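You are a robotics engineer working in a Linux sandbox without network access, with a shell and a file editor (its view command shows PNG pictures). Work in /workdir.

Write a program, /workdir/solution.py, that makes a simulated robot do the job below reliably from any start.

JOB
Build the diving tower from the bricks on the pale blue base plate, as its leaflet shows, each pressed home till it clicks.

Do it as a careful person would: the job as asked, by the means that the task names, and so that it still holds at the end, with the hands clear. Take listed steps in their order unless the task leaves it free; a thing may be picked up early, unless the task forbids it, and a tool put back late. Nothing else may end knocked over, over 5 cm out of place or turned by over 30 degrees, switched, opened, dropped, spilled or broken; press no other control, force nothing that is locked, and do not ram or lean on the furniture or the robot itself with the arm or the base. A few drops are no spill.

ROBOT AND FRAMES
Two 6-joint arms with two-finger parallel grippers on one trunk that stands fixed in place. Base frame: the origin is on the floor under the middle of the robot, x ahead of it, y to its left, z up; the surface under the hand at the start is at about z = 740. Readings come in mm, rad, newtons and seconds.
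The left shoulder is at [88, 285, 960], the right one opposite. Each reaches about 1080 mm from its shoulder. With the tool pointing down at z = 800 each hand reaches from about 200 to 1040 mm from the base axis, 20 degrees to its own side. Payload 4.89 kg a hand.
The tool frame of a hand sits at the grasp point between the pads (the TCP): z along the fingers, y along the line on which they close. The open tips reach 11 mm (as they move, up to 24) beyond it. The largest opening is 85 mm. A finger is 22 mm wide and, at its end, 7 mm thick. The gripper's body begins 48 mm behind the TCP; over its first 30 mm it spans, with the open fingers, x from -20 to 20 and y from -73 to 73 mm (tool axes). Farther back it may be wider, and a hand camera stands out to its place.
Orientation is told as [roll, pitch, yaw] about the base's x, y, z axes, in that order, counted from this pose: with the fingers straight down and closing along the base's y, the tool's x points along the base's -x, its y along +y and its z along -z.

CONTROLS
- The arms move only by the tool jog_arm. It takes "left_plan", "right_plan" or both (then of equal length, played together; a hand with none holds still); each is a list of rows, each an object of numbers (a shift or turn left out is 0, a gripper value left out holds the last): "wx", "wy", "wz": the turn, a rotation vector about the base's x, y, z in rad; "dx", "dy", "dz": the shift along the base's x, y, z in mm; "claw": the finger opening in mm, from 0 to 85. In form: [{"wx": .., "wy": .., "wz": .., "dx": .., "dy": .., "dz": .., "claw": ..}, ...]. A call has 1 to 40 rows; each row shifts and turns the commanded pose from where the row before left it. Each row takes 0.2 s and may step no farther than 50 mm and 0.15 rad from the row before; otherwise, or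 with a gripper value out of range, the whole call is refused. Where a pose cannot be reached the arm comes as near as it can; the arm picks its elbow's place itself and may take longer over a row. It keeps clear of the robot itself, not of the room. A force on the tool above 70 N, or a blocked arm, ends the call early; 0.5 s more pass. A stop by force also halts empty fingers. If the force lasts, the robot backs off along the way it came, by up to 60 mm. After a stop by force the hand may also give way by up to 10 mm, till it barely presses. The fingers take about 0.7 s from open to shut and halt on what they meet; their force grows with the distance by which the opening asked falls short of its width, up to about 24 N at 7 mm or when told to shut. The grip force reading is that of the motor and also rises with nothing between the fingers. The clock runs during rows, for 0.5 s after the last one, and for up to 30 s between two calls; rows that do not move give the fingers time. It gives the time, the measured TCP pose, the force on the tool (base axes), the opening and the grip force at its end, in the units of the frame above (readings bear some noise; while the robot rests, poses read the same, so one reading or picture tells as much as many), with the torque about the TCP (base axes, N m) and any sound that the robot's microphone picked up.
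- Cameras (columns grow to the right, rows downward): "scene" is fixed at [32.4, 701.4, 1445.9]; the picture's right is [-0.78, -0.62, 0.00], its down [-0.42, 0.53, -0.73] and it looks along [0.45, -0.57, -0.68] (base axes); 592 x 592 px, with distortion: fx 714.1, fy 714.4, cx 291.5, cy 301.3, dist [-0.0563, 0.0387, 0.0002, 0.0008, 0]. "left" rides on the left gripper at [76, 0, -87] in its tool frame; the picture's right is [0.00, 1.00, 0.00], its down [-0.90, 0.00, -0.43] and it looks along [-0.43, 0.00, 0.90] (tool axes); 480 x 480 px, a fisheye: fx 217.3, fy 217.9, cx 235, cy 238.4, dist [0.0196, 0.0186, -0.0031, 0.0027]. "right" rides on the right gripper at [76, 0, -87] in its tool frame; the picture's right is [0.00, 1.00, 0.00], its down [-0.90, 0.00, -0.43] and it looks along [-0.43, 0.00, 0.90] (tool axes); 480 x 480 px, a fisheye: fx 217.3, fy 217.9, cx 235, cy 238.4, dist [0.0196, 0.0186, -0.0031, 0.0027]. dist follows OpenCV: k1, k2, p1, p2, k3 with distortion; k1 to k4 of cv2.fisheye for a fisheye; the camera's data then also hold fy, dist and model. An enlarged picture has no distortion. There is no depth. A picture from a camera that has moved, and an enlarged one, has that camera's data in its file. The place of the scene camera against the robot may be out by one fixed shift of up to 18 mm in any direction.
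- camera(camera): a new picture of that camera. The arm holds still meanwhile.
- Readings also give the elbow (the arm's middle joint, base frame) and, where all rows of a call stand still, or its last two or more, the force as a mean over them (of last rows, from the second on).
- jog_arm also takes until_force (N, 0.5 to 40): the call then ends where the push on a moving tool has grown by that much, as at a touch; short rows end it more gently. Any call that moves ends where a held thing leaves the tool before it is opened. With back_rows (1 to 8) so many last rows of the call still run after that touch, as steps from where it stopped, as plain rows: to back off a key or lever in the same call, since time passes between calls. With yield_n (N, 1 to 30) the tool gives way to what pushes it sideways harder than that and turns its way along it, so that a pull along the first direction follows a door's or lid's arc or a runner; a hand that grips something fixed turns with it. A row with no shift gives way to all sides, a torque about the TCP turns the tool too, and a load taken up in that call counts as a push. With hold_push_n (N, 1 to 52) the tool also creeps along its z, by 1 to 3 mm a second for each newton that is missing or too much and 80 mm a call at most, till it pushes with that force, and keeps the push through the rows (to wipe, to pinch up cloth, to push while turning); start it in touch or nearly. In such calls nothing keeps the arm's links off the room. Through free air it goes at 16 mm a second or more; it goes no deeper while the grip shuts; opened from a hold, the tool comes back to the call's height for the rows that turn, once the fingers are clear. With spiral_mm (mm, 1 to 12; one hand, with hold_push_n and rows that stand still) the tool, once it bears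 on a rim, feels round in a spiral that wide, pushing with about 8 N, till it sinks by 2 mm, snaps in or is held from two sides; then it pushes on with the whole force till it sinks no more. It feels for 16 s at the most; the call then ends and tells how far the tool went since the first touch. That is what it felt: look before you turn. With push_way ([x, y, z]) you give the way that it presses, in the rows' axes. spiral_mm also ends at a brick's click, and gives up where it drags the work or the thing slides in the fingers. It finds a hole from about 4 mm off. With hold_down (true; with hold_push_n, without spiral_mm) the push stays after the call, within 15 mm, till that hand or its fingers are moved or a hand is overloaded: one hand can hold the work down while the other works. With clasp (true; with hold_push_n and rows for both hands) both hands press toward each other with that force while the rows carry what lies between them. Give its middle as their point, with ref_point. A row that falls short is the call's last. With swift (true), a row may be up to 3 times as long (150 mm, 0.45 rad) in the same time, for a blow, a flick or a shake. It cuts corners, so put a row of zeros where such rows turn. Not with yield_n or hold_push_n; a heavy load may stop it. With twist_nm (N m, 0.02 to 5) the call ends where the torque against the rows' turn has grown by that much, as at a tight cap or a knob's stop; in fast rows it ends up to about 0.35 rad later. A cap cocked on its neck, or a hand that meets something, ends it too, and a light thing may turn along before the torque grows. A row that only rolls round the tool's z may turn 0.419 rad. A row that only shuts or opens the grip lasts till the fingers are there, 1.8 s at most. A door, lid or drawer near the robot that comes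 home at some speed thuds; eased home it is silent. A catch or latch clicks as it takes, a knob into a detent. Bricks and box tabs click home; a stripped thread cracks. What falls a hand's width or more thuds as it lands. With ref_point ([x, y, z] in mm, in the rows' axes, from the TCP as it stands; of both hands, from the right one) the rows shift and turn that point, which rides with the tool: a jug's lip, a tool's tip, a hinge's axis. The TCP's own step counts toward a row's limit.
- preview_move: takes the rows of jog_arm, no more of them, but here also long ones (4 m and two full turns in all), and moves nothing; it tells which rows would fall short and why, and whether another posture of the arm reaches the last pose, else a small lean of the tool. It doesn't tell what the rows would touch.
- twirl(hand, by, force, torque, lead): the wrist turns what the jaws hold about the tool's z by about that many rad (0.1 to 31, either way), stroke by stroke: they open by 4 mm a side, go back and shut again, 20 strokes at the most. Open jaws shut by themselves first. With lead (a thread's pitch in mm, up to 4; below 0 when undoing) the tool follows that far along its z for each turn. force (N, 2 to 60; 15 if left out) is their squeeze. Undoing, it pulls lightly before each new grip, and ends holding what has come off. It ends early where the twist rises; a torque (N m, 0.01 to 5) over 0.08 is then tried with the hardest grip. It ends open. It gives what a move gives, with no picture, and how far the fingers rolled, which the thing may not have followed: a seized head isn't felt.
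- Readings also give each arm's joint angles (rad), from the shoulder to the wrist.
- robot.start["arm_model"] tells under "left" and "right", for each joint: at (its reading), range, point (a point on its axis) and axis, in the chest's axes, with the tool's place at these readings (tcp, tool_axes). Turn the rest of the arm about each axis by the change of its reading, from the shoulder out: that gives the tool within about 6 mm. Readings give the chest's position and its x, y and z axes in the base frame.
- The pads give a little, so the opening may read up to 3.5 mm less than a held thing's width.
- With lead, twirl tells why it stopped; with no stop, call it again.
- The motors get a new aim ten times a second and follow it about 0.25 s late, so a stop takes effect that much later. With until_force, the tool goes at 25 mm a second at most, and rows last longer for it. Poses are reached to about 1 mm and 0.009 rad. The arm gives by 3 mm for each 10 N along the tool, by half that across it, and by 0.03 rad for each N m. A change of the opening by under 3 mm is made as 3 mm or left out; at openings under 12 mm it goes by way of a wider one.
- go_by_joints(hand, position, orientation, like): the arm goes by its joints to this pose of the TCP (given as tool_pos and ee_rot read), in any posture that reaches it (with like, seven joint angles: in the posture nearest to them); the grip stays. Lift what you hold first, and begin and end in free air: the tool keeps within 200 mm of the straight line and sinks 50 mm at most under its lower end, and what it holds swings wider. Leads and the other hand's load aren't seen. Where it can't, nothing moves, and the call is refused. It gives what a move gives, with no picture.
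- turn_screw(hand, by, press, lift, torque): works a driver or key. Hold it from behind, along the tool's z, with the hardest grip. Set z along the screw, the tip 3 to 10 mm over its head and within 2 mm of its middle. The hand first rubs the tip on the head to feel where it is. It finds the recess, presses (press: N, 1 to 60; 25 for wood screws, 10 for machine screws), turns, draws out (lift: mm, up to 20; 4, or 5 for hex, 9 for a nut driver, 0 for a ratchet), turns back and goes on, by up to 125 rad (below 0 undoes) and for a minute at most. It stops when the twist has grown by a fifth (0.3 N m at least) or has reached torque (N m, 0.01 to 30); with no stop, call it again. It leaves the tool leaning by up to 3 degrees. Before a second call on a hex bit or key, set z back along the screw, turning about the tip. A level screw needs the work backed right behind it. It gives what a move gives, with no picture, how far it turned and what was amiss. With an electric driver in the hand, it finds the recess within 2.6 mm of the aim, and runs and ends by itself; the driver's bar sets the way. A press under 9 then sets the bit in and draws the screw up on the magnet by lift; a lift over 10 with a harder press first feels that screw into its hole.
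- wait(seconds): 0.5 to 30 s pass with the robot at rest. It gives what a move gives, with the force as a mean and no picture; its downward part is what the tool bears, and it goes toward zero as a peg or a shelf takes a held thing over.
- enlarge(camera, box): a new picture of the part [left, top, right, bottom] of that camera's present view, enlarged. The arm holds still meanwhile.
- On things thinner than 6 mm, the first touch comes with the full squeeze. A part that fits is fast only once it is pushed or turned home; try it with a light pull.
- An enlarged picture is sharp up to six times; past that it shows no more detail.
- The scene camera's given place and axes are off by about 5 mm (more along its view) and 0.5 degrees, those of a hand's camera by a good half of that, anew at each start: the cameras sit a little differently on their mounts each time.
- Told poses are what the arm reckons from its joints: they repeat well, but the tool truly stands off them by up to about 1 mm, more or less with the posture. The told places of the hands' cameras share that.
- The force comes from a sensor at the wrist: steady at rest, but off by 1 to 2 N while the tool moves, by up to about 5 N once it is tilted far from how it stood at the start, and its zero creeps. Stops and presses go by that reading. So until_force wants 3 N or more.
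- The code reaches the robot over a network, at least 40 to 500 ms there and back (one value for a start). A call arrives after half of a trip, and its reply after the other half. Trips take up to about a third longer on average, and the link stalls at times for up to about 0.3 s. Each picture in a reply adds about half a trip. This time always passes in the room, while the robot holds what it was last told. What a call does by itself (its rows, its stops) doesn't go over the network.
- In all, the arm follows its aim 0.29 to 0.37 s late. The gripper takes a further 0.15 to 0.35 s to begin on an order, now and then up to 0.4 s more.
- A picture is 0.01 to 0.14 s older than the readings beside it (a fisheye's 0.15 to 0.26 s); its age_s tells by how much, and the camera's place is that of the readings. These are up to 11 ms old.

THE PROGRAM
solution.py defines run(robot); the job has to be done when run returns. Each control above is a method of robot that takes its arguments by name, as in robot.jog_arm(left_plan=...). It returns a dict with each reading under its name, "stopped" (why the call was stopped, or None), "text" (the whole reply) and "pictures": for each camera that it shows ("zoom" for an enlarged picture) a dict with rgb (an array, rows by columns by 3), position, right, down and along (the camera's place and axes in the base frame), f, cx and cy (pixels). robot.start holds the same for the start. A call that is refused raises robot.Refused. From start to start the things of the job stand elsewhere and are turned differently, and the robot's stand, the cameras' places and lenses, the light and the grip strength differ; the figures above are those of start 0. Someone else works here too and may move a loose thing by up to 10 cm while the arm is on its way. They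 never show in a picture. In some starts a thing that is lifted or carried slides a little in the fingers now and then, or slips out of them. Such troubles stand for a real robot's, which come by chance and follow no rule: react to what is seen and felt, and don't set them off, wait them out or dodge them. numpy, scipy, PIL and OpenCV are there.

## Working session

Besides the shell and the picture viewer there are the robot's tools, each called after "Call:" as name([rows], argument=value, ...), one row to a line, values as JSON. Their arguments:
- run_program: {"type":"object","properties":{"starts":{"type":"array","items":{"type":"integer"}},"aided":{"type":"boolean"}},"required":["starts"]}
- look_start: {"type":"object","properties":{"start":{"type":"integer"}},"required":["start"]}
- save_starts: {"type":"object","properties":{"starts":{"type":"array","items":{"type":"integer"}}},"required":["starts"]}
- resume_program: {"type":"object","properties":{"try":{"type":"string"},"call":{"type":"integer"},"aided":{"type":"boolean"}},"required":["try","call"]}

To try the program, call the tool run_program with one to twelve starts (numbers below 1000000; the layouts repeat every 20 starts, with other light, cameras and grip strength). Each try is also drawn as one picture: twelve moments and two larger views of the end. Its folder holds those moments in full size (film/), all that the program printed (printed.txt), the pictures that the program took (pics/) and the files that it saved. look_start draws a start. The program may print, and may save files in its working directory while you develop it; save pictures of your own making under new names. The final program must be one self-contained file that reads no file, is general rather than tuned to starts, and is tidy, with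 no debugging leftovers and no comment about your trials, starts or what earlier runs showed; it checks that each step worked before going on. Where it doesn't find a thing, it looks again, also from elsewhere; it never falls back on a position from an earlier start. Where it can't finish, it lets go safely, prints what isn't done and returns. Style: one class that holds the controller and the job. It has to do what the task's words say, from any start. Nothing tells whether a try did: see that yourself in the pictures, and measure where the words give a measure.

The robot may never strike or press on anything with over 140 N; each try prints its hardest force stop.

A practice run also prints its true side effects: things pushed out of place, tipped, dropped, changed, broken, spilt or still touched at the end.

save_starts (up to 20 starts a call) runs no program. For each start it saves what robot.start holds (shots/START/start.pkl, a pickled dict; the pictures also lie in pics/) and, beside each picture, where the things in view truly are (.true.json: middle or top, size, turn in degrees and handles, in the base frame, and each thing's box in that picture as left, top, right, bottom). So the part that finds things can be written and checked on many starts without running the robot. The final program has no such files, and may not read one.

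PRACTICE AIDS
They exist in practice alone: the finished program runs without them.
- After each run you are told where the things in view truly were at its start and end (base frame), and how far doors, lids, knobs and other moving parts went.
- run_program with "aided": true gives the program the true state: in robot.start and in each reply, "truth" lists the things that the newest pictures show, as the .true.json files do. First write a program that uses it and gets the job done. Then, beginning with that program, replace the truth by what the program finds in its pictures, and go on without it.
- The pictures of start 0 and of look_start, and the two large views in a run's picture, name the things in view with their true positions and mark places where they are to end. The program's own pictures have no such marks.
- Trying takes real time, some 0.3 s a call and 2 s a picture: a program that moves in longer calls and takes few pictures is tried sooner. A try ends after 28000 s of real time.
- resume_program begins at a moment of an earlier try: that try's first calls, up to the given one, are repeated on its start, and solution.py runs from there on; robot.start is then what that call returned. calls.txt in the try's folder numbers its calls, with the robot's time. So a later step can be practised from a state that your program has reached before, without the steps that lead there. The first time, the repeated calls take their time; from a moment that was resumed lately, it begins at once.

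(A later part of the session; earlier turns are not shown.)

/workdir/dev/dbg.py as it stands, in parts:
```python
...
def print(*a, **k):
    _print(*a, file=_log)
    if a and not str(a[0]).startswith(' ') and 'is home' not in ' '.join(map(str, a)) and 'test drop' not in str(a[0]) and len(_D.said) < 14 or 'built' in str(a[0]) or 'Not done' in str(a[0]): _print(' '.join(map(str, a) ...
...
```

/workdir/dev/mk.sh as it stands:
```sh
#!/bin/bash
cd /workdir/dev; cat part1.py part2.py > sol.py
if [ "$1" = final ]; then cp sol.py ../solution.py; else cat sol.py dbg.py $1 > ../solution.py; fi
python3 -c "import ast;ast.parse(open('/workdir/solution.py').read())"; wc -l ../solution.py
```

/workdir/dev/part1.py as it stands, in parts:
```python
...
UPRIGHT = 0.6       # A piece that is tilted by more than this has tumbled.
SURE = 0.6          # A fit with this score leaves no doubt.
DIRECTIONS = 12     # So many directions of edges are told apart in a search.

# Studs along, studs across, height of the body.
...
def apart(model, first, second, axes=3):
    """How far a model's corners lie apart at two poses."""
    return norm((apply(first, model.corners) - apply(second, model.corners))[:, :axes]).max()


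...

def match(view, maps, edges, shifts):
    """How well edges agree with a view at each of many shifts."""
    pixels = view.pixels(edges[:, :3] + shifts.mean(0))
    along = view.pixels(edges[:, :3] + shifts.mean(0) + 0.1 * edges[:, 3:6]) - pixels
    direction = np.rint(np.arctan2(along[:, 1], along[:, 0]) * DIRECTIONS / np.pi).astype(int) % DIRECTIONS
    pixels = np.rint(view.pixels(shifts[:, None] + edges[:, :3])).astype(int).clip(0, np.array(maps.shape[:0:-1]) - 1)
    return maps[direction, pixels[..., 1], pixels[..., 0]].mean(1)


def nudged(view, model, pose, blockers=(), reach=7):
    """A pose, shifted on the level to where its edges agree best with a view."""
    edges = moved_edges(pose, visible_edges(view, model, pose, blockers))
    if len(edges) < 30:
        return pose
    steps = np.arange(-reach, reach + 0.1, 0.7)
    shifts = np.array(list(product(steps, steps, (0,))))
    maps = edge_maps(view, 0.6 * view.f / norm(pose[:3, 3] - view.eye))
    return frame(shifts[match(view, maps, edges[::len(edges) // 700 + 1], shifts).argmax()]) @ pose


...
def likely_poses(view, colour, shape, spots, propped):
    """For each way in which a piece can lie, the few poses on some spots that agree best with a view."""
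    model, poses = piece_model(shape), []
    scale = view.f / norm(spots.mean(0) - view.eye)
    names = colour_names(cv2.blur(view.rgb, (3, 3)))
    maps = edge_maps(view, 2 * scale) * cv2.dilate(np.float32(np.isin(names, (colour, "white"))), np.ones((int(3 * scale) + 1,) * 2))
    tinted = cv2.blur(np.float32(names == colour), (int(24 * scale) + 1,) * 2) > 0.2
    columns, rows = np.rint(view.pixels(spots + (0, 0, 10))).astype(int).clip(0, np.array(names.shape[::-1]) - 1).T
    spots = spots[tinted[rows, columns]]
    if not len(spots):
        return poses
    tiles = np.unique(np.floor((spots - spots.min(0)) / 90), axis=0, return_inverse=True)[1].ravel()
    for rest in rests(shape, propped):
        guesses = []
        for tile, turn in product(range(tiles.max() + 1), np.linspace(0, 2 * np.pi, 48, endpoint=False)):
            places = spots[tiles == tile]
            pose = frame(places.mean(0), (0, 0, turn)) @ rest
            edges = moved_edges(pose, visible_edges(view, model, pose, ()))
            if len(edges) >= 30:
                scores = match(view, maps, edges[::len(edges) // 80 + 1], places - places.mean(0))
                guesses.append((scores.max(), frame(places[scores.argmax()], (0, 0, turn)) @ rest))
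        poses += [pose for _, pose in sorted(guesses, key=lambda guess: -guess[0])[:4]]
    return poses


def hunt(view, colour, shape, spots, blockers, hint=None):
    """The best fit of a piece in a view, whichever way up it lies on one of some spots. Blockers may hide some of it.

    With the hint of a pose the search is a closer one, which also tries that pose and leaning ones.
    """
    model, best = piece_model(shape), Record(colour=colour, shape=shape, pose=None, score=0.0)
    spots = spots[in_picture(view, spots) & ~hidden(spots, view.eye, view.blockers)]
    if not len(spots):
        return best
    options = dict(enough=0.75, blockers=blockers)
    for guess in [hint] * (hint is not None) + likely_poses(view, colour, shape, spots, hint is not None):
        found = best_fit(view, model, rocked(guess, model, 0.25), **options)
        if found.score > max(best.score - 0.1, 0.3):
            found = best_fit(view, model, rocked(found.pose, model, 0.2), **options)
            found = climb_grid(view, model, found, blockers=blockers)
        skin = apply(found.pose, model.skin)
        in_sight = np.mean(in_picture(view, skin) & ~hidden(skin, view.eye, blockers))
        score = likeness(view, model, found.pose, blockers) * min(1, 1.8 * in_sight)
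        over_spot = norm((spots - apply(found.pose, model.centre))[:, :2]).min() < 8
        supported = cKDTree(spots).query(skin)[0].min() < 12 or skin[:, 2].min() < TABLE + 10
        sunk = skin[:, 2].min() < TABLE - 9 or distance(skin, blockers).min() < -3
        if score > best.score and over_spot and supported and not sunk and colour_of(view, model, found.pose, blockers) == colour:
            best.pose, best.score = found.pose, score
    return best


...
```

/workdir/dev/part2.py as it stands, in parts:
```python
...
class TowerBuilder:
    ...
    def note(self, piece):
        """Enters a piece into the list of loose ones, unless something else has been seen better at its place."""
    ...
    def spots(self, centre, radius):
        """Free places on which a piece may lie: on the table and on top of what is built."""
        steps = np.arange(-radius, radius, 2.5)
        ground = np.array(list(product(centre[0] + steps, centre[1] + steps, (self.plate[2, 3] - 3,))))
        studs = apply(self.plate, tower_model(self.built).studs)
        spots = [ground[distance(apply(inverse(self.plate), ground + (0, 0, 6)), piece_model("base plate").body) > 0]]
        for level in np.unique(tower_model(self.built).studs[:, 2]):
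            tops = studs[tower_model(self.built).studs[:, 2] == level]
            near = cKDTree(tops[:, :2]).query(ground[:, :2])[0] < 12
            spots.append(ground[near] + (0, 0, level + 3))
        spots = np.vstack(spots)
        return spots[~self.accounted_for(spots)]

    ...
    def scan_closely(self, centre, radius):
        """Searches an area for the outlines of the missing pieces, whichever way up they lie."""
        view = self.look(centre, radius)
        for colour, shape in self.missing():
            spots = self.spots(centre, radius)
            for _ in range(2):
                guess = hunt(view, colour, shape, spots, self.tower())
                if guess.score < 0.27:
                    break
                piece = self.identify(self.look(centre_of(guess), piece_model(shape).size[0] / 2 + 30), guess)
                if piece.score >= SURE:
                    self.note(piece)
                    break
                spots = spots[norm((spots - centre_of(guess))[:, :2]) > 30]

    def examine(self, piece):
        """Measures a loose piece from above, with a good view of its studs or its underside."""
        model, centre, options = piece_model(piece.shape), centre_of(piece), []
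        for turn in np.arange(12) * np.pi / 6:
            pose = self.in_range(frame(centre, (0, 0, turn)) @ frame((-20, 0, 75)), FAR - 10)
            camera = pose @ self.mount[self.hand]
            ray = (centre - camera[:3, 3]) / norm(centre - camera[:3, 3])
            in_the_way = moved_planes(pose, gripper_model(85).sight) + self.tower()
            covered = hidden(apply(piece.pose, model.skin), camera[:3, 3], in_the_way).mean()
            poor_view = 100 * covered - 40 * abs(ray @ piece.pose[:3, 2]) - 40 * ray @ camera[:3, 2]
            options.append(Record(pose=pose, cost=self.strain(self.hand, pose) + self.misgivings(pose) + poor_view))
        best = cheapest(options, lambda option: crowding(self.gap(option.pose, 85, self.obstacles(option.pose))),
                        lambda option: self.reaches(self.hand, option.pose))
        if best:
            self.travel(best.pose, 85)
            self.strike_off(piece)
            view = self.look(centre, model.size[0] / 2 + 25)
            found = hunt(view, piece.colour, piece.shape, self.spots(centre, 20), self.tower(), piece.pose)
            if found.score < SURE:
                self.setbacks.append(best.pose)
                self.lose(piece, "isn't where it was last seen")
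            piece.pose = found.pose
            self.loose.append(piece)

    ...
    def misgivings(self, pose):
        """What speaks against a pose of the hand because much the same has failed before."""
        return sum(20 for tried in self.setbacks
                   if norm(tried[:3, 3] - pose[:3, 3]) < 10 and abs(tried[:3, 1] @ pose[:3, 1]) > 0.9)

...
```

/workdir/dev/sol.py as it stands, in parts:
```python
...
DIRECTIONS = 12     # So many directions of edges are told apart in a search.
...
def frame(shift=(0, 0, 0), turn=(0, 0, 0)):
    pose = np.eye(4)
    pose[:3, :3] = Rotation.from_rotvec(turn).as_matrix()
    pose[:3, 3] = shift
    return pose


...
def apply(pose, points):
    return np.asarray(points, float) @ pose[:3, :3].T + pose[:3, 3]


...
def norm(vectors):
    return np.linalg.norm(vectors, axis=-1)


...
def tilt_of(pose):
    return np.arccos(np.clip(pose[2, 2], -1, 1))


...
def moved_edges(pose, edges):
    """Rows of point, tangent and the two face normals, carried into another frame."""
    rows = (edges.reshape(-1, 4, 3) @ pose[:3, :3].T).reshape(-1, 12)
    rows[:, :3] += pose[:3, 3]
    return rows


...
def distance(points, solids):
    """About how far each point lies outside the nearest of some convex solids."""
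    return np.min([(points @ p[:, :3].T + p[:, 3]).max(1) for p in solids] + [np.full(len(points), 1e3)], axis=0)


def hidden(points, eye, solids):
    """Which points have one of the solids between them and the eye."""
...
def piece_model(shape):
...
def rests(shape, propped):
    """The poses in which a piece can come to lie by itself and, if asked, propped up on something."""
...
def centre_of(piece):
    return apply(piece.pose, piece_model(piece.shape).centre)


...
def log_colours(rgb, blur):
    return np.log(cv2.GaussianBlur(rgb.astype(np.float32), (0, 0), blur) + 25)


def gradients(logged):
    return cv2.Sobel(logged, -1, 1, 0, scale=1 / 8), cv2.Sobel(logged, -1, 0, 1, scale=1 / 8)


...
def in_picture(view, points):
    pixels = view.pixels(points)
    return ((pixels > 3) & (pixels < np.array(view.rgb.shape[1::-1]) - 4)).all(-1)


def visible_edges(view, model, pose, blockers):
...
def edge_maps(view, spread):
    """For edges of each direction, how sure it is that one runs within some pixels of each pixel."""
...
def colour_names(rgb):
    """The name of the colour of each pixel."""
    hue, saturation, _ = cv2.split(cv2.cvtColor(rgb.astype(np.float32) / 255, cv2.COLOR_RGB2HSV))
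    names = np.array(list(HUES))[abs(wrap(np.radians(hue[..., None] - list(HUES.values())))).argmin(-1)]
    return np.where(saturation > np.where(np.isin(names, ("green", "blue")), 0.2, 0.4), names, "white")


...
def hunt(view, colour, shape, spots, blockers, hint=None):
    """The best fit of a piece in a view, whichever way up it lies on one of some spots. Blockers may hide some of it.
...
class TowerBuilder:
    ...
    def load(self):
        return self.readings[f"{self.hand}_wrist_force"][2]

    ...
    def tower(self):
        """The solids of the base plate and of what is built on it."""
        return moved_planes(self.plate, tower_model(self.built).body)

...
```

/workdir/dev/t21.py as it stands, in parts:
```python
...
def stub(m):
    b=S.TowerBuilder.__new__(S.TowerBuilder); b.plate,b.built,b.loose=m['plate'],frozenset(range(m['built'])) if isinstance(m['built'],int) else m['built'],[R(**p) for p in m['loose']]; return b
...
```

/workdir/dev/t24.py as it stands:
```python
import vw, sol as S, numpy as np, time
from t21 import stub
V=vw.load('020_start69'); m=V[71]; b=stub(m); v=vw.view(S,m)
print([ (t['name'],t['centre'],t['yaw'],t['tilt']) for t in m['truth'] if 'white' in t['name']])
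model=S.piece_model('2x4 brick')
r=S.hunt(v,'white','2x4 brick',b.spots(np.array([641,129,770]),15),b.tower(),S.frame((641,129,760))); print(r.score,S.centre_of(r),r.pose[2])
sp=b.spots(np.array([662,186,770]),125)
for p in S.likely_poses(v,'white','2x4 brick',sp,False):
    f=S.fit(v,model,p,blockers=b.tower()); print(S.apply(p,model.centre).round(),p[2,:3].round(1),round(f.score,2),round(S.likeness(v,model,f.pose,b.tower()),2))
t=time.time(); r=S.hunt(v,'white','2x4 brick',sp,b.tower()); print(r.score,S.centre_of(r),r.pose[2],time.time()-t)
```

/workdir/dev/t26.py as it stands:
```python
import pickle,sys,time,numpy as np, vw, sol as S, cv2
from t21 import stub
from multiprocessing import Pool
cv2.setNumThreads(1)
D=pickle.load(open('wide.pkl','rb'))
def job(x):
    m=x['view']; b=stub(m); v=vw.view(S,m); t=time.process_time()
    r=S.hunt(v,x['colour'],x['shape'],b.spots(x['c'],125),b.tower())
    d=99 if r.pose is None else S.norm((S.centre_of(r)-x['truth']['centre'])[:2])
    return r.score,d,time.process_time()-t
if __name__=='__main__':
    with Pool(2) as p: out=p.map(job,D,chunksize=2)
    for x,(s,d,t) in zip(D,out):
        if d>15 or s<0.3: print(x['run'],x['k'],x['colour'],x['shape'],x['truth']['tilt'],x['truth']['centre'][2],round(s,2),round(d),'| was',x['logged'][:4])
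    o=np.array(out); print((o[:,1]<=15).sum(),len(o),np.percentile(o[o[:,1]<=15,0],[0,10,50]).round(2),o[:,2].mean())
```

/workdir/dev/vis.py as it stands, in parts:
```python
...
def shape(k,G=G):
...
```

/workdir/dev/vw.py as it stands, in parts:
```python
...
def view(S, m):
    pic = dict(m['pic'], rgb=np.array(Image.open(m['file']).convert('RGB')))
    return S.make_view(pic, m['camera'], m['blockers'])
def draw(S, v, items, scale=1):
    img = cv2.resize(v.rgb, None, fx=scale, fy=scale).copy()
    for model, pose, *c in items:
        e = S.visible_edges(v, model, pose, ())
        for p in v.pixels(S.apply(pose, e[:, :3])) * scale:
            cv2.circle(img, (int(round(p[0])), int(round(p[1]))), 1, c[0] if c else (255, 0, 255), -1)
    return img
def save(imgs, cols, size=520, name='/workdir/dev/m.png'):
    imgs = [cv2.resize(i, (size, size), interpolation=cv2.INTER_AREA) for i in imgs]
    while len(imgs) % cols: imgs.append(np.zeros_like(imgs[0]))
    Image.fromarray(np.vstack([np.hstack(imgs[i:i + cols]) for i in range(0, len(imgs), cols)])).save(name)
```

```bash
cd /workdir/dev; cat > t27.py <<'E'
import pickle,numpy as np, vw, sol as S, cv2
from t21 import stub
D=[x for x in pickle.load(open('wide.pkl','rb')) if (x['run'],x['k']) in (('015_start52',93),('016_start53',97),('017_start54',74),('018_start58',62),('020_start69',71),('018_start57',196))]
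ims=[]
for x in D:
    v=vw.view(S,x['view']); im=v.rgb.copy(); p=v.pixels(np.array(x['truth']['centre'])).astype(int); cv2.circle(im,tuple(map(int,p)),4,(255,0,255),1); ims.append(im); print(im.shape,v.noise,v.f)
vw.save(ims,3,480)
E
python3 t27.py
```

```text
(480, 480, 3) 0.005490735173225403 538.1
(480, 480, 3) 0.005009007174521685 541.6
(480, 480, 3) 0.0055359480902552605 533.3
(480, 480, 3) 0.003567496780306101 545.4
(480, 480, 3) 0.004505615681409836 619.3
(480, 480, 3) 0.004192039370536804 539.5
```

View /workdir/dev/m.png

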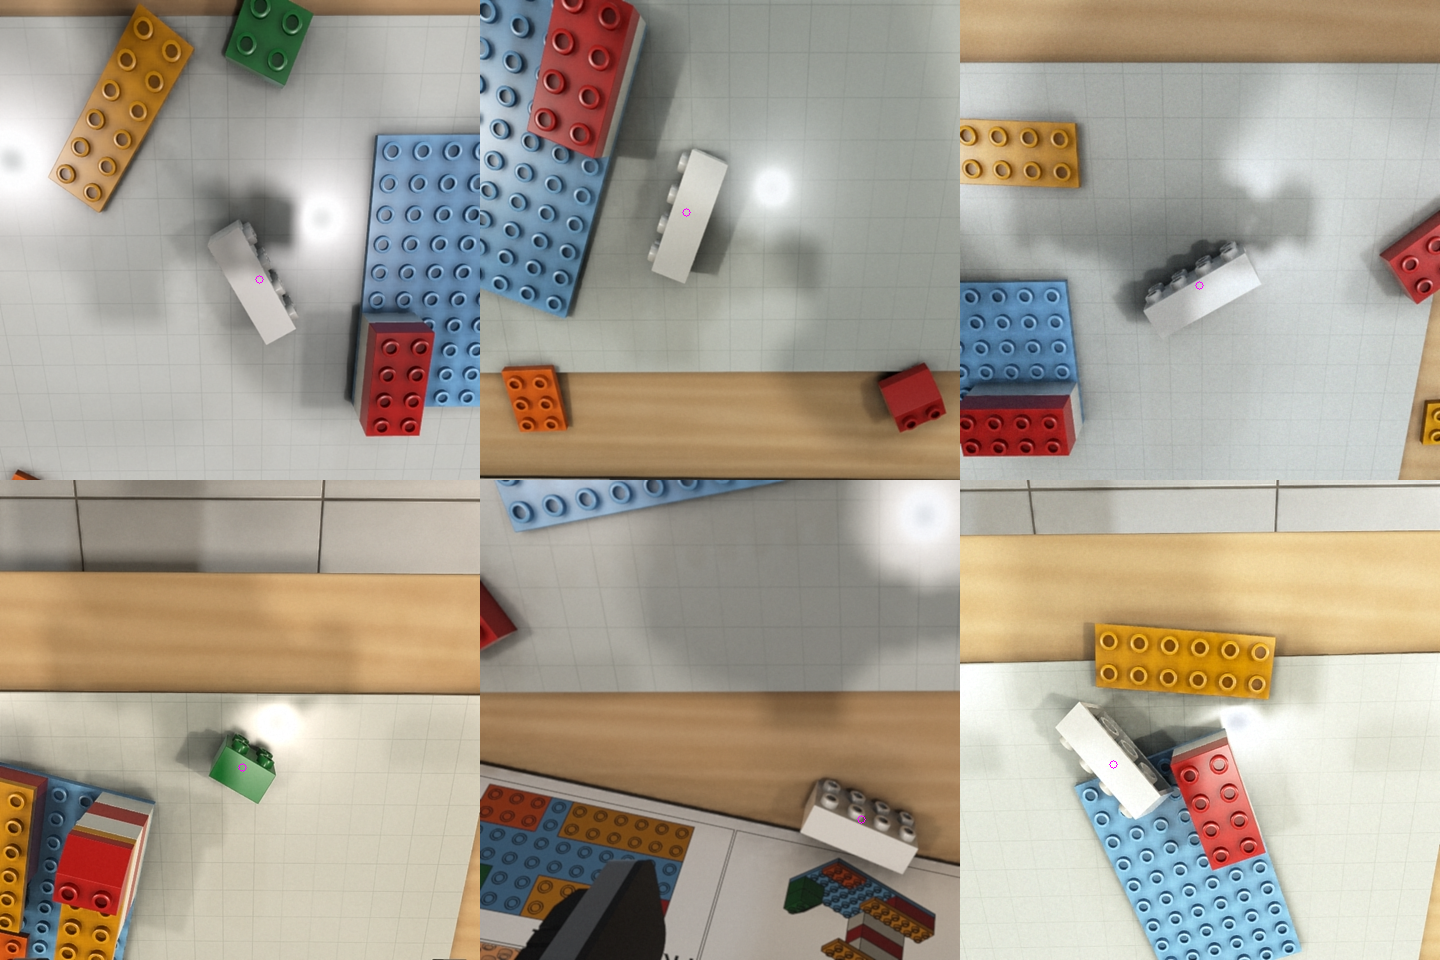

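```bash
cd /workdir/dev; cat > t28.py <<'E'
import pickle,sys,time,numpy as np, vw, sol as S, cv2
from sol import *
from t21 import stub
from multiprocessing import Pool
cv2.setNumThreads(1)
D=[x for x in pickle.load(open('wide.pkl','rb')) if x['truth']['centre'][2]>700]
def emaps(view, spread, floor, blur):
    gx,gy=(view.gx,view.gy) if blur==1 else gradients(log_colours(view.rgb,blur))
    xx, yy, xy = (a.sum(-1) for a in (gx * gx, gy * gy, gx * gy))
    disc = cv2.getStructuringElement(cv2.MORPH_ELLIPSE, (2 * int(spread / 2) + 1,) * 2)
    grid = np.dstack(np.meshgrid(*(np.arange(n, dtype=np.float32) for n in xx.shape[::-1])))
    maps = []
    for angle in np.arange(DIRECTIONS) * np.pi / DIRECTIONS:
        normal = np.float32([-np.sin(angle), np.cos(angle)])
        across = normal[0] ** 2 * xx + normal[1] ** 2 * yy + 2 * normal.prod() * xy
        quality = (3 * across - 2 * (xx + yy)).clip(0) / (across + (floor * view.noise) ** 2 + 1e-12)
        beside = np.maximum(*(cv2.remap(across, grid + side * normal, None, cv2.INTER_LINEAR) for side in (-1, 1)))
        maps.append(cv2.GaussianBlur(cv2.dilate(quality * (across > 0.8 * beside), disc), (0, 0), max(spread / 2, 0.6)))
    return np.array(maps) - np.mean(maps, axis=0)
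def lp(view, colour, shape, spots, floor, blur, sp):
    model, out = piece_model(shape), {}
    scale = view.f / norm(spots.mean(0) - view.eye)
    names = colour_names(cv2.blur(view.rgb, (3, 3)))
    maps = emaps(view, sp * scale, floor, blur) * cv2.dilate(np.float32(np.isin(names, (colour, "white"))), np.ones((int(3 * scale) + 1,) * 2))
    tinted = cv2.blur(np.float32(names == colour), (int(24 * scale) + 1,) * 2) > 0.2
    columns, rows = np.rint(view.pixels(spots + (0, 0, 10))).astype(int).clip(0, np.array(names.shape[::-1]) - 1).T
    spots = spots[tinted[rows, columns]]
    if not len(spots): return out
    tiles = np.unique(np.floor((spots - spots.min(0)) / 90), axis=0, return_inverse=True)[1].ravel()
    for ri,rest in enumerate(rests(shape, False)):
        for tile, turn in product(range(tiles.max() + 1), np.linspace(0, 2 * np.pi, 48, endpoint=False)):
            places = spots[tiles == tile]
            pose = frame(places.mean(0), (0, 0, turn)) @ rest
            seen=visible_edges(view, model, pose, ())
            if len(seen) < 30: continue
            seen=seen[::len(seen)//80+1]; edges=moved_edges(pose,seen); shifts=places-places.mean(0)
            body=(abs(seen[:,6:9]-seen[:,9:12]).sum(1)>0.1)&(abs(distance(seen[:,:3],model.body))<0.1)
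            pixels = view.pixels(edges[:, :3]); along = view.pixels(edges[:, :3] + 0.1 * edges[:, 3:6]) - pixels
            ang=np.arctan2(along[:, 1], along[:, 0]); direction = np.rint(ang * DIRECTIONS / np.pi).astype(int) % DIRECTIONS
            px = np.rint(view.pixels(shifts[:, None] + edges[:, :3])).astype(int).clip(0, np.array(maps.shape[:0:-1]) - 1)
            A=maps[direction, px[..., 1], px[..., 0]]
            ln=norm(along); ln/=ln.mean()
            res={'plain':A.mean(1),'len':(A*ln).mean(1)}
            for nm,w in (('cross',np.ones(len(ln))),('crosslen',ln),('crossbody',ln*(1+body))):
                W=np.cos(ang[:,None]-np.arange(4)*np.pi/4)**2*w[:,None]; W/=W.sum(0)
                res[nm]=(A@W).min(1)
            for k,s in res.items(): out.setdefault(k,{}).setdefault(ri,[]).append((s.max(),apply(frame(places[s.argmax()], (0, 0, turn)) @ rest,model.centre),tilt_of(rest)))
    return out
VAR=[(4,1,2),(8,1,2),(4,1.8,2),(4,1.8,3)]
def job(x):
    m=x['view']; b=stub(m); v=vw.view(S,m); spots=b.spots(x['c'],125); spots = spots[in_picture(v, spots) & ~hidden(spots, v.eye, v.blockers)]
    R={}
    for var in VAR:
        for k,rs in lp(v,x['colour'],x['shape'],spots,*var).items():
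            rank=99
            for g in rs.values():
                g=sorted(g,key=lambda a:-a[0])
                for i,(s,c,t) in enumerate(g[:20]):
                    if norm((c-x['truth']['centre'])[:2])<8 and abs(np.degrees(t)-x['truth']['tilt'])<46: rank=min(rank,i)
            R[var,k]=rank
    return R
if __name__=='__main__':
    with Pool(2) as p: out=p.map(job,D,chunksize=2)
    pickle.dump(out,open('o28.pkl','wb'))
    wh=np.array([x['colour']=='white' for x in D])
    for k in out[0]:
        r=np.array([o.get(k,99) for o in out]); print(k,(r<1).sum(),(r<4).sum(),(r<10).sum(),len(r),'white',(r[wh]<1).sum(),(r[wh]<4).sum(),wh.sum())
E
time OMP_NUM_THREADS=1 OPENBLAS_NUM_THREADS=1 python3 t28.py
```

```text
((4, 1, 2), 'plain') 67 77 84 91 white 7 11 17
((4, 1, 2), 'len') 72 83 86 91 white 9 15 17
((4, 1, 2), 'cross') 76 80 84 91 white 11 14 17
((4, 1, 2), 'crosslen') 78 82 84 91 white 14 15 17
((4, 1, 2), 'crossbody') 79 84 86 91 white 14 15 17
((8, 1, 2), 'plain') 74 79 83 91 white 10 12 17
((8, 1, 2), 'len') 77 82 85 91 white 12 15 17
((8, 1, 2), 'cross') 77 80 84 91 white 12 14 17
((8, 1, 2), 'crosslen') 78 82 85 91 white 14 15 17
((8, 1, 2), 'crossbody') 79 84 86 91 white 14 15 17
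((4, 1.8, 2), 'plain') 69 76 81 91 white 7 9 17
((4, 1.8, 2), 'len') 75 80 85 91 white 9 13 17
((4, 1.8, 2), 'cross') 74 80 86 91 white 8 13 17
((4, 1.8, 2), 'crosslen') 76 80 86 91 white 11 13 17
((4, 1.8, 2), 'crossbody') 77 81 86 91 white 12 14 17
((4, 1.8, 3), 'plain') 70 75 81 91 white 7 8 17
((4, 1.8, 3), 'len') 74 78 83 91 white 9 11 17
((4, 1.8, 3), 'cross') 76 80 84 91 white 10 12 17
((4, 1.8, 3), 'crosslen') 77 80 82 91 white 13 13 17
((4, 1.8, 3), 'crossbody') 78 82 85 91 white 13 14 17
real	8m23.704s
user	16m33.568s
sys	0m3.496s
```

```bash
cd /workdir/dev; python3 - <<'E'
s=open('part1.py').read()
old=s[s.index('def match(view'):s.index('def nudged(')]
new='''def match(view, maps, edges, shifts):
    """How well edges agree with a view at each of many shifts, judged by the direction that agrees least."""
    pixels = view.pixels(edges[:, :3] + shifts.mean(0))
    along = view.pixels(edges[:, :3] + shifts.mean(0) + 0.1 * edges[:, 3:6]) - pixels
    angles = np.arctan2(along[:, 1], along[:, 0])
    weights = np.cos(angles[:, None] - np.arange(4) * np.pi / 4) ** 2 * norm(along)[:, None] + 1e-6
    directions = np.rint(angles * DIRECTIONS / np.pi).astype(int) % DIRECTIONS
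    pixels = np.rint(view.pixels(shifts[:, None] + edges[:, :3])).astype(int).clip(0, np.array(maps.shape[:0:-1]) - 1)
    return (maps[directions, pixels[..., 1], pixels[..., 0]] @ (weights / weights.sum(0))).min(1)


'''
s=s.replace(old,new)
s=s.replace('''SURE = 0.6          # A fit with this score leaves no doubt.
''','''SURE = 0.6          # A fit with this score leaves no doubt.
ALIKE = 0.55        # The same for the stricter likeness by which tumbled pieces are judged.
''')
s=s.replace('''        if found.score > max(best.score - 0.1, 0.3):''','''        if found.score > max(best.score, 0.3):''')
open('part1.py','w').write(s)
s=open('part2.py').read()
s=s.replace("if guess.score < 0.27:","if guess.score < 0.15:")
s=s.replace('''                if piece.score >= SURE:
                    self.note(piece)
                    break''','''                if piece.score >= ALIKE:
                    self.note(piece)
                    break''')
s=s.replace('''            if found.score < SURE:
                self.setbacks.append(best.pose)''','''            if found.score < ALIKE:
                self.setbacks.append(best.pose)''')
s=s.replace('''        return sum(20 for tried in self.setbacks
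                   if norm(tried[:3, 3] - pose[:3, 3]) < 10 and abs(tried[:3, 1] @ pose[:3, 1]) > 0.9)''','''        failures = sum(norm(tried[:3, 3] - pose[:3, 3]) < 10 and abs(tried[:3, 1] @ pose[:3, 1]) > 0.9 for tried in self.setbacks)
        return 20 * failures if failures < 4 else np.inf''')
open('part2.py','w').write(s)
E
./mk.sh x_drop.py; time OMP_NUM_THREADS=1 OPENBLAS_NUM_THREADS=1 timeout 575 python3 t26.py; grep -n "Trying\|plan\|hunt.*spots [0-9]\{3\} " ../runs/020_start70/log.txt | sed -n 18,60p | cut -c1-150
```

```text
1743 ../solution.py
016_start37 145 yellow 2x6 plate 180 5.0 0.17 137 | was 0.20
016_start37 244 yellow 2x6 plate 180 5.0 0.14 136 | was 0.00
017_start38 205 green slope 0 768.0 0.45 58 | was 0.49
017_start38 208 green slope 0 768.0 0.44 56 | was 0.44
017_start54 74 white 2x4 brick 90 762.0 0.29 4 | was 0.62
017_start56 201 green slope 90 762.0 0.48 80 | was 0.64
018_start58 332 green slope 68 765.0 0.47 49 | was 0.55
018_start59 70 red 2x4 brick 90 762.0 0.64 110 | was 0.68
018_start59 72 red 2x4 brick 90 762.0 0.52 111 | was 0.56
018_start59 167 orange 2x3 plate 60 769.0 0.3 6 | was 0.35
018_start59 168 orange 2x3 plate 60 769.0 0.29 4 | was 0.00
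020_start69 71 white 2x4 brick 90 770.0 0.4 160 | was 0.65
020_start69 74 white 2x4 brick 90 770.0 0.43 144 | was 0.45
020_start70 116 yellow 2x6 plate 48 768.0 0.0 99 | was 0.00
020_start70 117 yellow 2x6 plate 48 768.0 0.0 99 | was 0.59
81 93 [0.29 0.44 0.6 ] 3.452751081602152
277: plan #100 (3.1s): yellow 2x6 plate right grip [ 0.   0.  25.1] h0.0 t0.0 open 45.5 cost 21.0
282: plan #102 (2.7s): yellow 2x6 plate right grip [ 0.   0.  25.1] h0.0 t0.0 open 45.5 cost 20.0
297:Trying anew: the yellow 2x6 plate test drop.
306: hunt #118 (4.9s) yellow 2x6 plate spots 660 0.43 [514.3 -43.6 801.5] up [-0.8 -0.   0.6] z [-0.   0.8  0.6]
309: hunt #120 (5.0s) yellow 2x6 plate spots 657 0.27 [512.5 -29.  847.2] up [-0.6  0.   0.8] z [ 0.  -0.6  0.8]
312: hunt #122 (4.4s) yellow 2x6 plate spots 400 0.49 [676.6 -53.1 774.2] up [ 0.3  0.8 -0.5] z [-0.9 -0.  -0.5]
314: hunt #123 (5.7s) yellow 2x6 plate spots 400 0.53 [743.8 -61.6 779.4] up [-0.7  0.1  0.7] z [0.7 0.1 0.7]
319: hunt #136 (5.2s) yellow 2x6 plate spots 511 0.56 [554.9 -42.8 766.3] up [0.  0.8 0.7] z [-0.8  0.   0.7]
322: hunt #138 (5.0s) yellow 2x6 plate spots 510 0.56 [554.9 -42.8 766.2] up [0.  0.8 0.7] z [-0.8  0.   0.7]
324: hunt #139 (4.8s) yellow 2x6 plate spots 501 0.38 [548.  -62.3 769.4] up [-0.2 -0.  -1. ] z [ 0.   0.2 -1. ]
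326: hunt #141 (5.2s) yellow 2x6 plate spots 520 0.57 [554.9 -42.8 765.8] up [0.  0.8 0.7] z [-0.8  0.   0.7]
328: hunt #142 (4.8s) yellow 2x6 plate spots 400 0.33 [373.2 -20.6 746.4] up [ 0.   0.4 -0.9] z [-0.4 -0.  -0.9]
330: hunt #144 (4.9s) yellow 2x6 plate spots 516 0.55 [554.9 -42.7 766.1] up [0.  0.8 0.7] z [-0.8  0.   0.7]
332: hunt #145 (4.1s) yellow 2x6 plate spots 400 0.26 [691.3 -34.4 758.2] up [ 0.   0.8 -0.6] z [-0.8 -0.  -0.6]
334: hunt #147 (5.3s) yellow 2x6 plate spots 511 0.56 [554.9 -42.8 766.2] up [0.  0.8 0.7] z [-0.8  0.   0.7]
336: hunt #148 (4.4s) yellow 2x6 plate spots 400 0.24 [706.8 -70.3 748. ] up [-0. -0. -1.] z [ 0.  0. -1.]
346: hunt #156 (4.5s) yellow 2x6 plate spots 474 0.64 [554.1 -42.7 765.3] up [0.  0.8 0.7] z [-0.8  0.   0.7]
349: plan #156 (3.2s): yellow 2x6 plate right grip [-44.6   0.   27.5] h180.0 t21.8 open 45.5 cost 130.4
352: plan #157 (4.6s): yellow 2x6 plate right grip [-44.6   0.   27.5] h180.0 t21.8 open 45.5 cost 129.9
359:Trying anew: the yellow 2x6 plate has something beside it that the fingers met.
368: hunt #172 (4.2s) yellow 2x6 plate spots 476 0.61 [554.3 -43.4 767. ] up [0.  0.8 0.7] z [-0.8  0.   0.7]
372: plan #172 (3.1s): yellow 2x6 plate right grip [-44.6   0.   27.5] h180.0 t21.8 open 45.5 cost 151.5
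375: plan #173 (4.6s): yellow 2x6 plate right grip [-44.6   0.   27.5] h180.0 t21.8 open 45.5 cost 149.5
382:Trying anew: the yellow 2x6 plate has something beside it that the fingers met.
391: hunt #188 (4.2s) yellow 2x6 plate spots 400 0.32 [386.  -30.3 756. ] up [-0.   1.   0.1] z [-1.  -0.   0.1]
395: hunt #191 (6.1s) yellow 2x6 plate spots 667 0.25 [531.6 -29.6 790.7] up [-0.7  0.   0.7] z [-0.7 -0.   0.7]
397: hunt #192 (4.4s) yellow 2x6 plate spots 400 0.55 [682.6 -15.1 763.1] up [-0.2  0.8  0.6] z [0.8 0.  0.6]
399: hunt #194 (4.3s) yellow 2x6 plate spots 400 0.72 [688.5 -26.2 754.1] up [-0.1  0.8  0.6] z [0.8 0.  0.6]
403: plan #194 (0.5s): NONE
406: hunt #195 (4.7s) yellow 2x6 plate spots 256 0.25 [701.4 -34.1 757. ] up [0.  0.7 0.8] z [ 0.7 -0.   0.8]
407:Trying anew: the yellow 2x6 plate isn't where it was last seen.
416: hunt #206 (5.4s) yellow 2x6 plate spots 400 0.44 [ 796.4 -126.7  750.8] up [-0.   0.3 -1. ] z [ 0.3 -0.  -1. ]
418: hunt #207 (4.8s) yellow 2x6 plate spots 400 0.48 [773.6 -77.3 759.9] up [ 0.1  0.8 -0.5] z [-0.9  0.  -0.5]
420: hunt #209 (4.4s) yellow 2x6 plate spots 518 0.58 [551.8 -42.2 766.2] up [0.  0.8 0.7] z [-0.8 -0.   0.7]
422: hunt #210 (4.0s) yellow 2x6 plate spots 660 0.25 [537.7 -47.4 864. ] up [-0.8 -0.  -0.6] z [ 0.4  0.7 -0.6]
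425: hunt #213 (5.1s) yellow 2x6 plate spots 400 0.44 [ 796.1 -124.9  751.3] up [ 0.  -0.3 -1. ] z [ 0.3 -0.  -1. ]
427: hunt #214 (4.3s) yellow 2x6 plate spots 400 0.47 [777. -11. 757.] up [-0.   0.9 -0.5] z [-0.9  0.  -0.5]
432: hunt #228 (5.1s) yellow 2x6 plate spots 400 0.39 [ 796.  -122.9  753. ] up [-0.   1.  -0.3] z [-1.   0.  -0.3]
434: hunt #229 (4.8s) yellow 2x6 plate spots 400 0.28 [692.3  29.5 761.7] up [0.3 1.  0.1] z [1.  0.  0.1]
436: hunt #231 (4.8s) yellow 2x6 plate spots 400 0.38 [691.5 -57.1 756.5] up [-0.2  1.   0.2] z [1.  0.  0.2]
438: hunt #232 (5.0s) yellow 2x6 plate spots 400 0.32 [ 704.7 -114.3  755.1] up [-0.   0.2 -1. ] z [ 0.2 -0.  -1. ]
440: hunt #234 (5.5s) yellow 2x6 plate spots 400 0.39 [690.2  22.6 763.1] up [0.  1.  0.2] z [1.  0.  0.2]
442: hunt #235 (4.9s) yellow 2x6 plate spots 400 0.41 [691.  -22.5 759.9] up [-0.   1.   0.2] z [1.  0.  0.2]
real	2m42.948s
user	5m21.390s
sys	0m1.125s
```

```bash
cd /workdir/dev; sed -i 's/near = cKDTree(tops\[:, :2\]).query(ground\[:, :2\])\[0\] < 12/near = cKDTree(tops[:, :2]).query(ground[:, :2])[0] < 18/' part2.py; ./mk.sh x_drop.py; python3 t24.py | tail -9; sed -n 346,360p ../runs/020_start70/log.txt | cut -c1-170; cat > t20.py <<'E'
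import vw, sol as S, numpy as np
V=vw.load('020_start70')
vw.save([vw.view(S,V[k]).rgb for k in (136,156,157)],3,480)
E
python3 t20.py
```

```text
1743 ../solution.py
[600. 248. 760.] [0. 1. 0.] 0.45 0.25
[717. 218. 773.] [0. 1. 0.] 0.29 0.26
[594. 251. 760.] [0. 1. 0.] 0.33 0.23
[597. 246. 760.] [0. 1. 0.] 0.25 0.18
[717. 218. 789.] [1. 0. 0.] 0.32 0.3
[600. 221. 776.] [1. 0. 0.] 0.23 0.12
[600. 224. 776.] [1. 0. 0.] 0.3 0.16
[592. 226. 776.] [1. 0. 0.] 0.33 0.27
0.24323169138149947 [596.68270583 248.16361205 762.91494088] [2.06149832e-01 9.71163557e-01 1.19764742e-01 7.61765199e+02] 8.933539390563965
 hunt #156 (4.5s) yellow 2x6 plate spots 474 0.64 [554.1 -42.7 765.3] up [0.  0.8 0.7] z [-0.8  0.   0.7]
 note #156 (0.0s): yellow 2x6 plate [556.5 -42.8 763.2] h-90.0 t48.8 0.64
 survey #156 (8.1s): missing {} loose 4
 plan #156 (3.2s): yellow 2x6 plate right grip [-44.6   0.   27.5] h180.0 t21.8 open 45.5 cost 130.4
   jog 594 r n14  [490.5  25.9 820.5] h80.2 t52.5 F[-0.1 -1.4  0.3] w45.1  
 measure #157 (0.0s): yellow 2x6 plate 0.78 [556.1 -43.3 766. ] h-90.8 t46.1 moved 5.48
 plan #157 (4.6s): yellow 2x6 plate right grip [-44.6   0.   27.5] h180.0 t21.8 open 45.5 cost 129.9
   jog 600 r n3  [491.3  26.3 881. ] h80.1 t52.4 F[ 0.  -0.6 -0.2] w45.1  
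   jog 602 r n3  [516.6  16.1 874.9] h79.8 t51.2 F[-0.4 -0.2  0.1] w45.1  
   jog 606 r n5 uf [516.2  16.2 803.5] h80.0 t50.9 F[ 0.4 -0.9  0.3] w45.1  
 measure #158 (0.0s): yellow 2x6 plate 0.78 [555.5 -43.3 766.3] h-91.3 t45.6 moved 2.15
   jog 608 r n8 uf [528.7  10.9 793.5] h79.3 t51.0 F[ 0.9 -0.8  1.7] w44.8 TOUCH 
   jog 610 r n3  [502.2  28.1 818.3] h79.3 t51.0 F[ 0.3 -0.9 -0.9] w45.1  
Trying anew: the yellow 2x6 plate has something beside it that the fingers met.
   jog 613 r n13  [545.3 -29.4 960. ] h-0.2 t0.3 F[-0.8 -0.2 -0.9] w85.1  
```

View /workdir/dev/m.png

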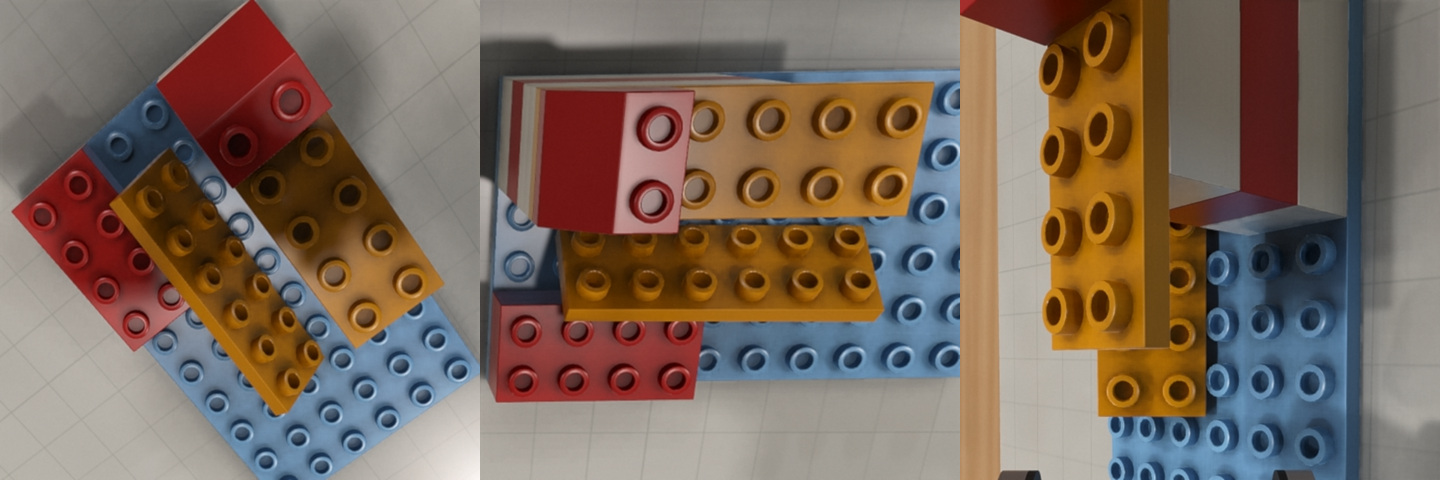

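```bash
cd /workdir/dev; python3 - <<'E'
s=open('part1.py').read()
s=s.replace('''        poses += [pose for _, pose in sorted(guesses, key=lambda guess: -guess[0])[:4]]
''','''        distinct = []
        for _, pose in sorted(guesses, key=lambda guess: -guess[0])[:30]:
            if all(apart(model, pose, other) > 14 for other in distinct):
                distinct.append(pose)
        poses += distinct[:4]
''')
open('part1.py','w').write(s)
s=open('part2.py').read()
s=s.replace("if failures < 4 else","if failures < 3 else")
open('part2.py','w').write(s)
E
./mk.sh x_drop.py; time OMP_NUM_THREADS=1 OPENBLAS_NUM_THREADS=1 timeout 575 python3 t26.py
```

```text
1747 ../solution.py
016_start37 145 yellow 2x6 plate 180 5.0 0.17 137 | was 0.20
016_start37 244 yellow 2x6 plate 180 5.0 0.14 136 | was 0.00
016_start53 199 green 2x2 brick 90 762.0 0.3 5 | was 0.00
017_start38 205 green slope 0 768.0 0.45 58 | was 0.49
017_start38 208 green slope 0 768.0 0.43 56 | was 0.44
017_start54 74 white 2x4 brick 90 762.0 0.29 4 | was 0.62
017_start54 108 yellow 2x6 plate 0 762.0 0.19 7 | was 0.59
017_start56 201 green slope 90 762.0 0.56 81 | was 0.64
018_start58 332 green slope 68 765.0 0.47 49 | was 0.55
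018_start59 70 red 2x4 brick 90 762.0 0.64 110 | was 0.68
018_start59 72 red 2x4 brick 90 762.0 0.52 111 | was 0.56
018_start59 167 orange 2x3 plate 60 769.0 0.3 6 | was 0.35
018_start59 168 orange 2x3 plate 60 769.0 0.32 17 | was 0.00
020_start69 71 white 2x4 brick 90 770.0 0.4 160 | was 0.65
020_start69 74 white 2x4 brick 90 770.0 0.43 144 | was 0.45
020_start70 116 yellow 2x6 plate 48 768.0 0.0 99 | was 0.00
020_start70 117 yellow 2x6 plate 48 768.0 0.0 99 | was 0.59
80 93 [0.19 0.44 0.59] 3.294512805419355
real	2m35.173s
user	5m6.767s
sys	0m0.983s
```

```bash
cd /workdir/dev; cat > t24.py <<'E'
import vw, sol as S, numpy as np, time, cv2
from sol import *
from t21 import stub
V=vw.load('020_start69'); m=V[71]; b=stub(m); v=vw.view(S,m)
model=S.piece_model('2x4 brick')
r=S.hunt(v,'white','2x4 brick',b.spots(np.array([641,129,770]),15),b.tower(),S.frame((641,129,760))); print(r.score,S.centre_of(r),r.pose[2])
sp=b.spots(np.array([662,186,770]),125); scale = v.f / norm(sp.mean(0) - v.eye)
names = colour_names(cv2.blur(v.rgb, (3, 3)))
maps = edge_maps(v, 2 * scale) * cv2.dilate(np.float32(np.isin(names, ("white",))), np.ones((int(3 * scale) + 1,) * 2))
e=moved_edges(r.pose,visible_edges(v,model,r.pose,())); print('true',match(v,maps,e,np.zeros((1,3))))
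rest=rests('2x4 brick',False)[2]
for c in ((639,131),(598,247),(717,218)):
  places=sp[norm(sp[:,:2]-c)<15]; out=[]
  for turn in np.linspace(0, 2 * np.pi, 48, endpoint=False):
    pose = frame(places.mean(0), (0, 0, turn)) @ rest
    e=moved_edges(pose,visible_edges(v,model,pose,())); s=match(v,maps,e[::len(e)//80+1],places-places.mean(0)); out.append((s.max().round(2),np.degrees(turn).round(),places[s.argmax()].round()))
  print(sorted(out,key=lambda o:-o[0])[:3])
im=vw.draw(S,v,[(model,r.pose)],2); mm=(np.clip(maps.max(0),0,1)*255).astype(np.uint8)
vw.save([im,np.dstack([mm]*3)],2,700)
E
python3 t24.py
```

```text
0.5887047669488101 [638.46752819 131.77846091 771.10801125] [ 2.65943834e-01  9.63985942e-01 -2.23184188e-03  7.71129437e+02]
true [0.33050769]
[(np.float64(0.17), np.float64(225.0), array([640., 126., 744.])), (np.float64(0.15), np.float64(37.0), array([637., 131., 758.])), (np.float64(0.15), np.float64(45.0), array([637., 128., 744.]))]
[(np.float64(0.22), np.float64(270.0), array([594., 248., 744.])), (np.float64(0.18), np.float64(97.0), array([594., 251., 744.])), (np.float64(0.18), np.float64(278.0), array([597., 248., 744.]))]
[(np.float64(0.16), np.float64(202.0), array([720., 216., 758.])), (np.float64(0.15), np.float64(195.0), array([720., 214., 758.])), (np.float64(0.15), np.float64(210.0), array([720., 214., 758.]))]
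```

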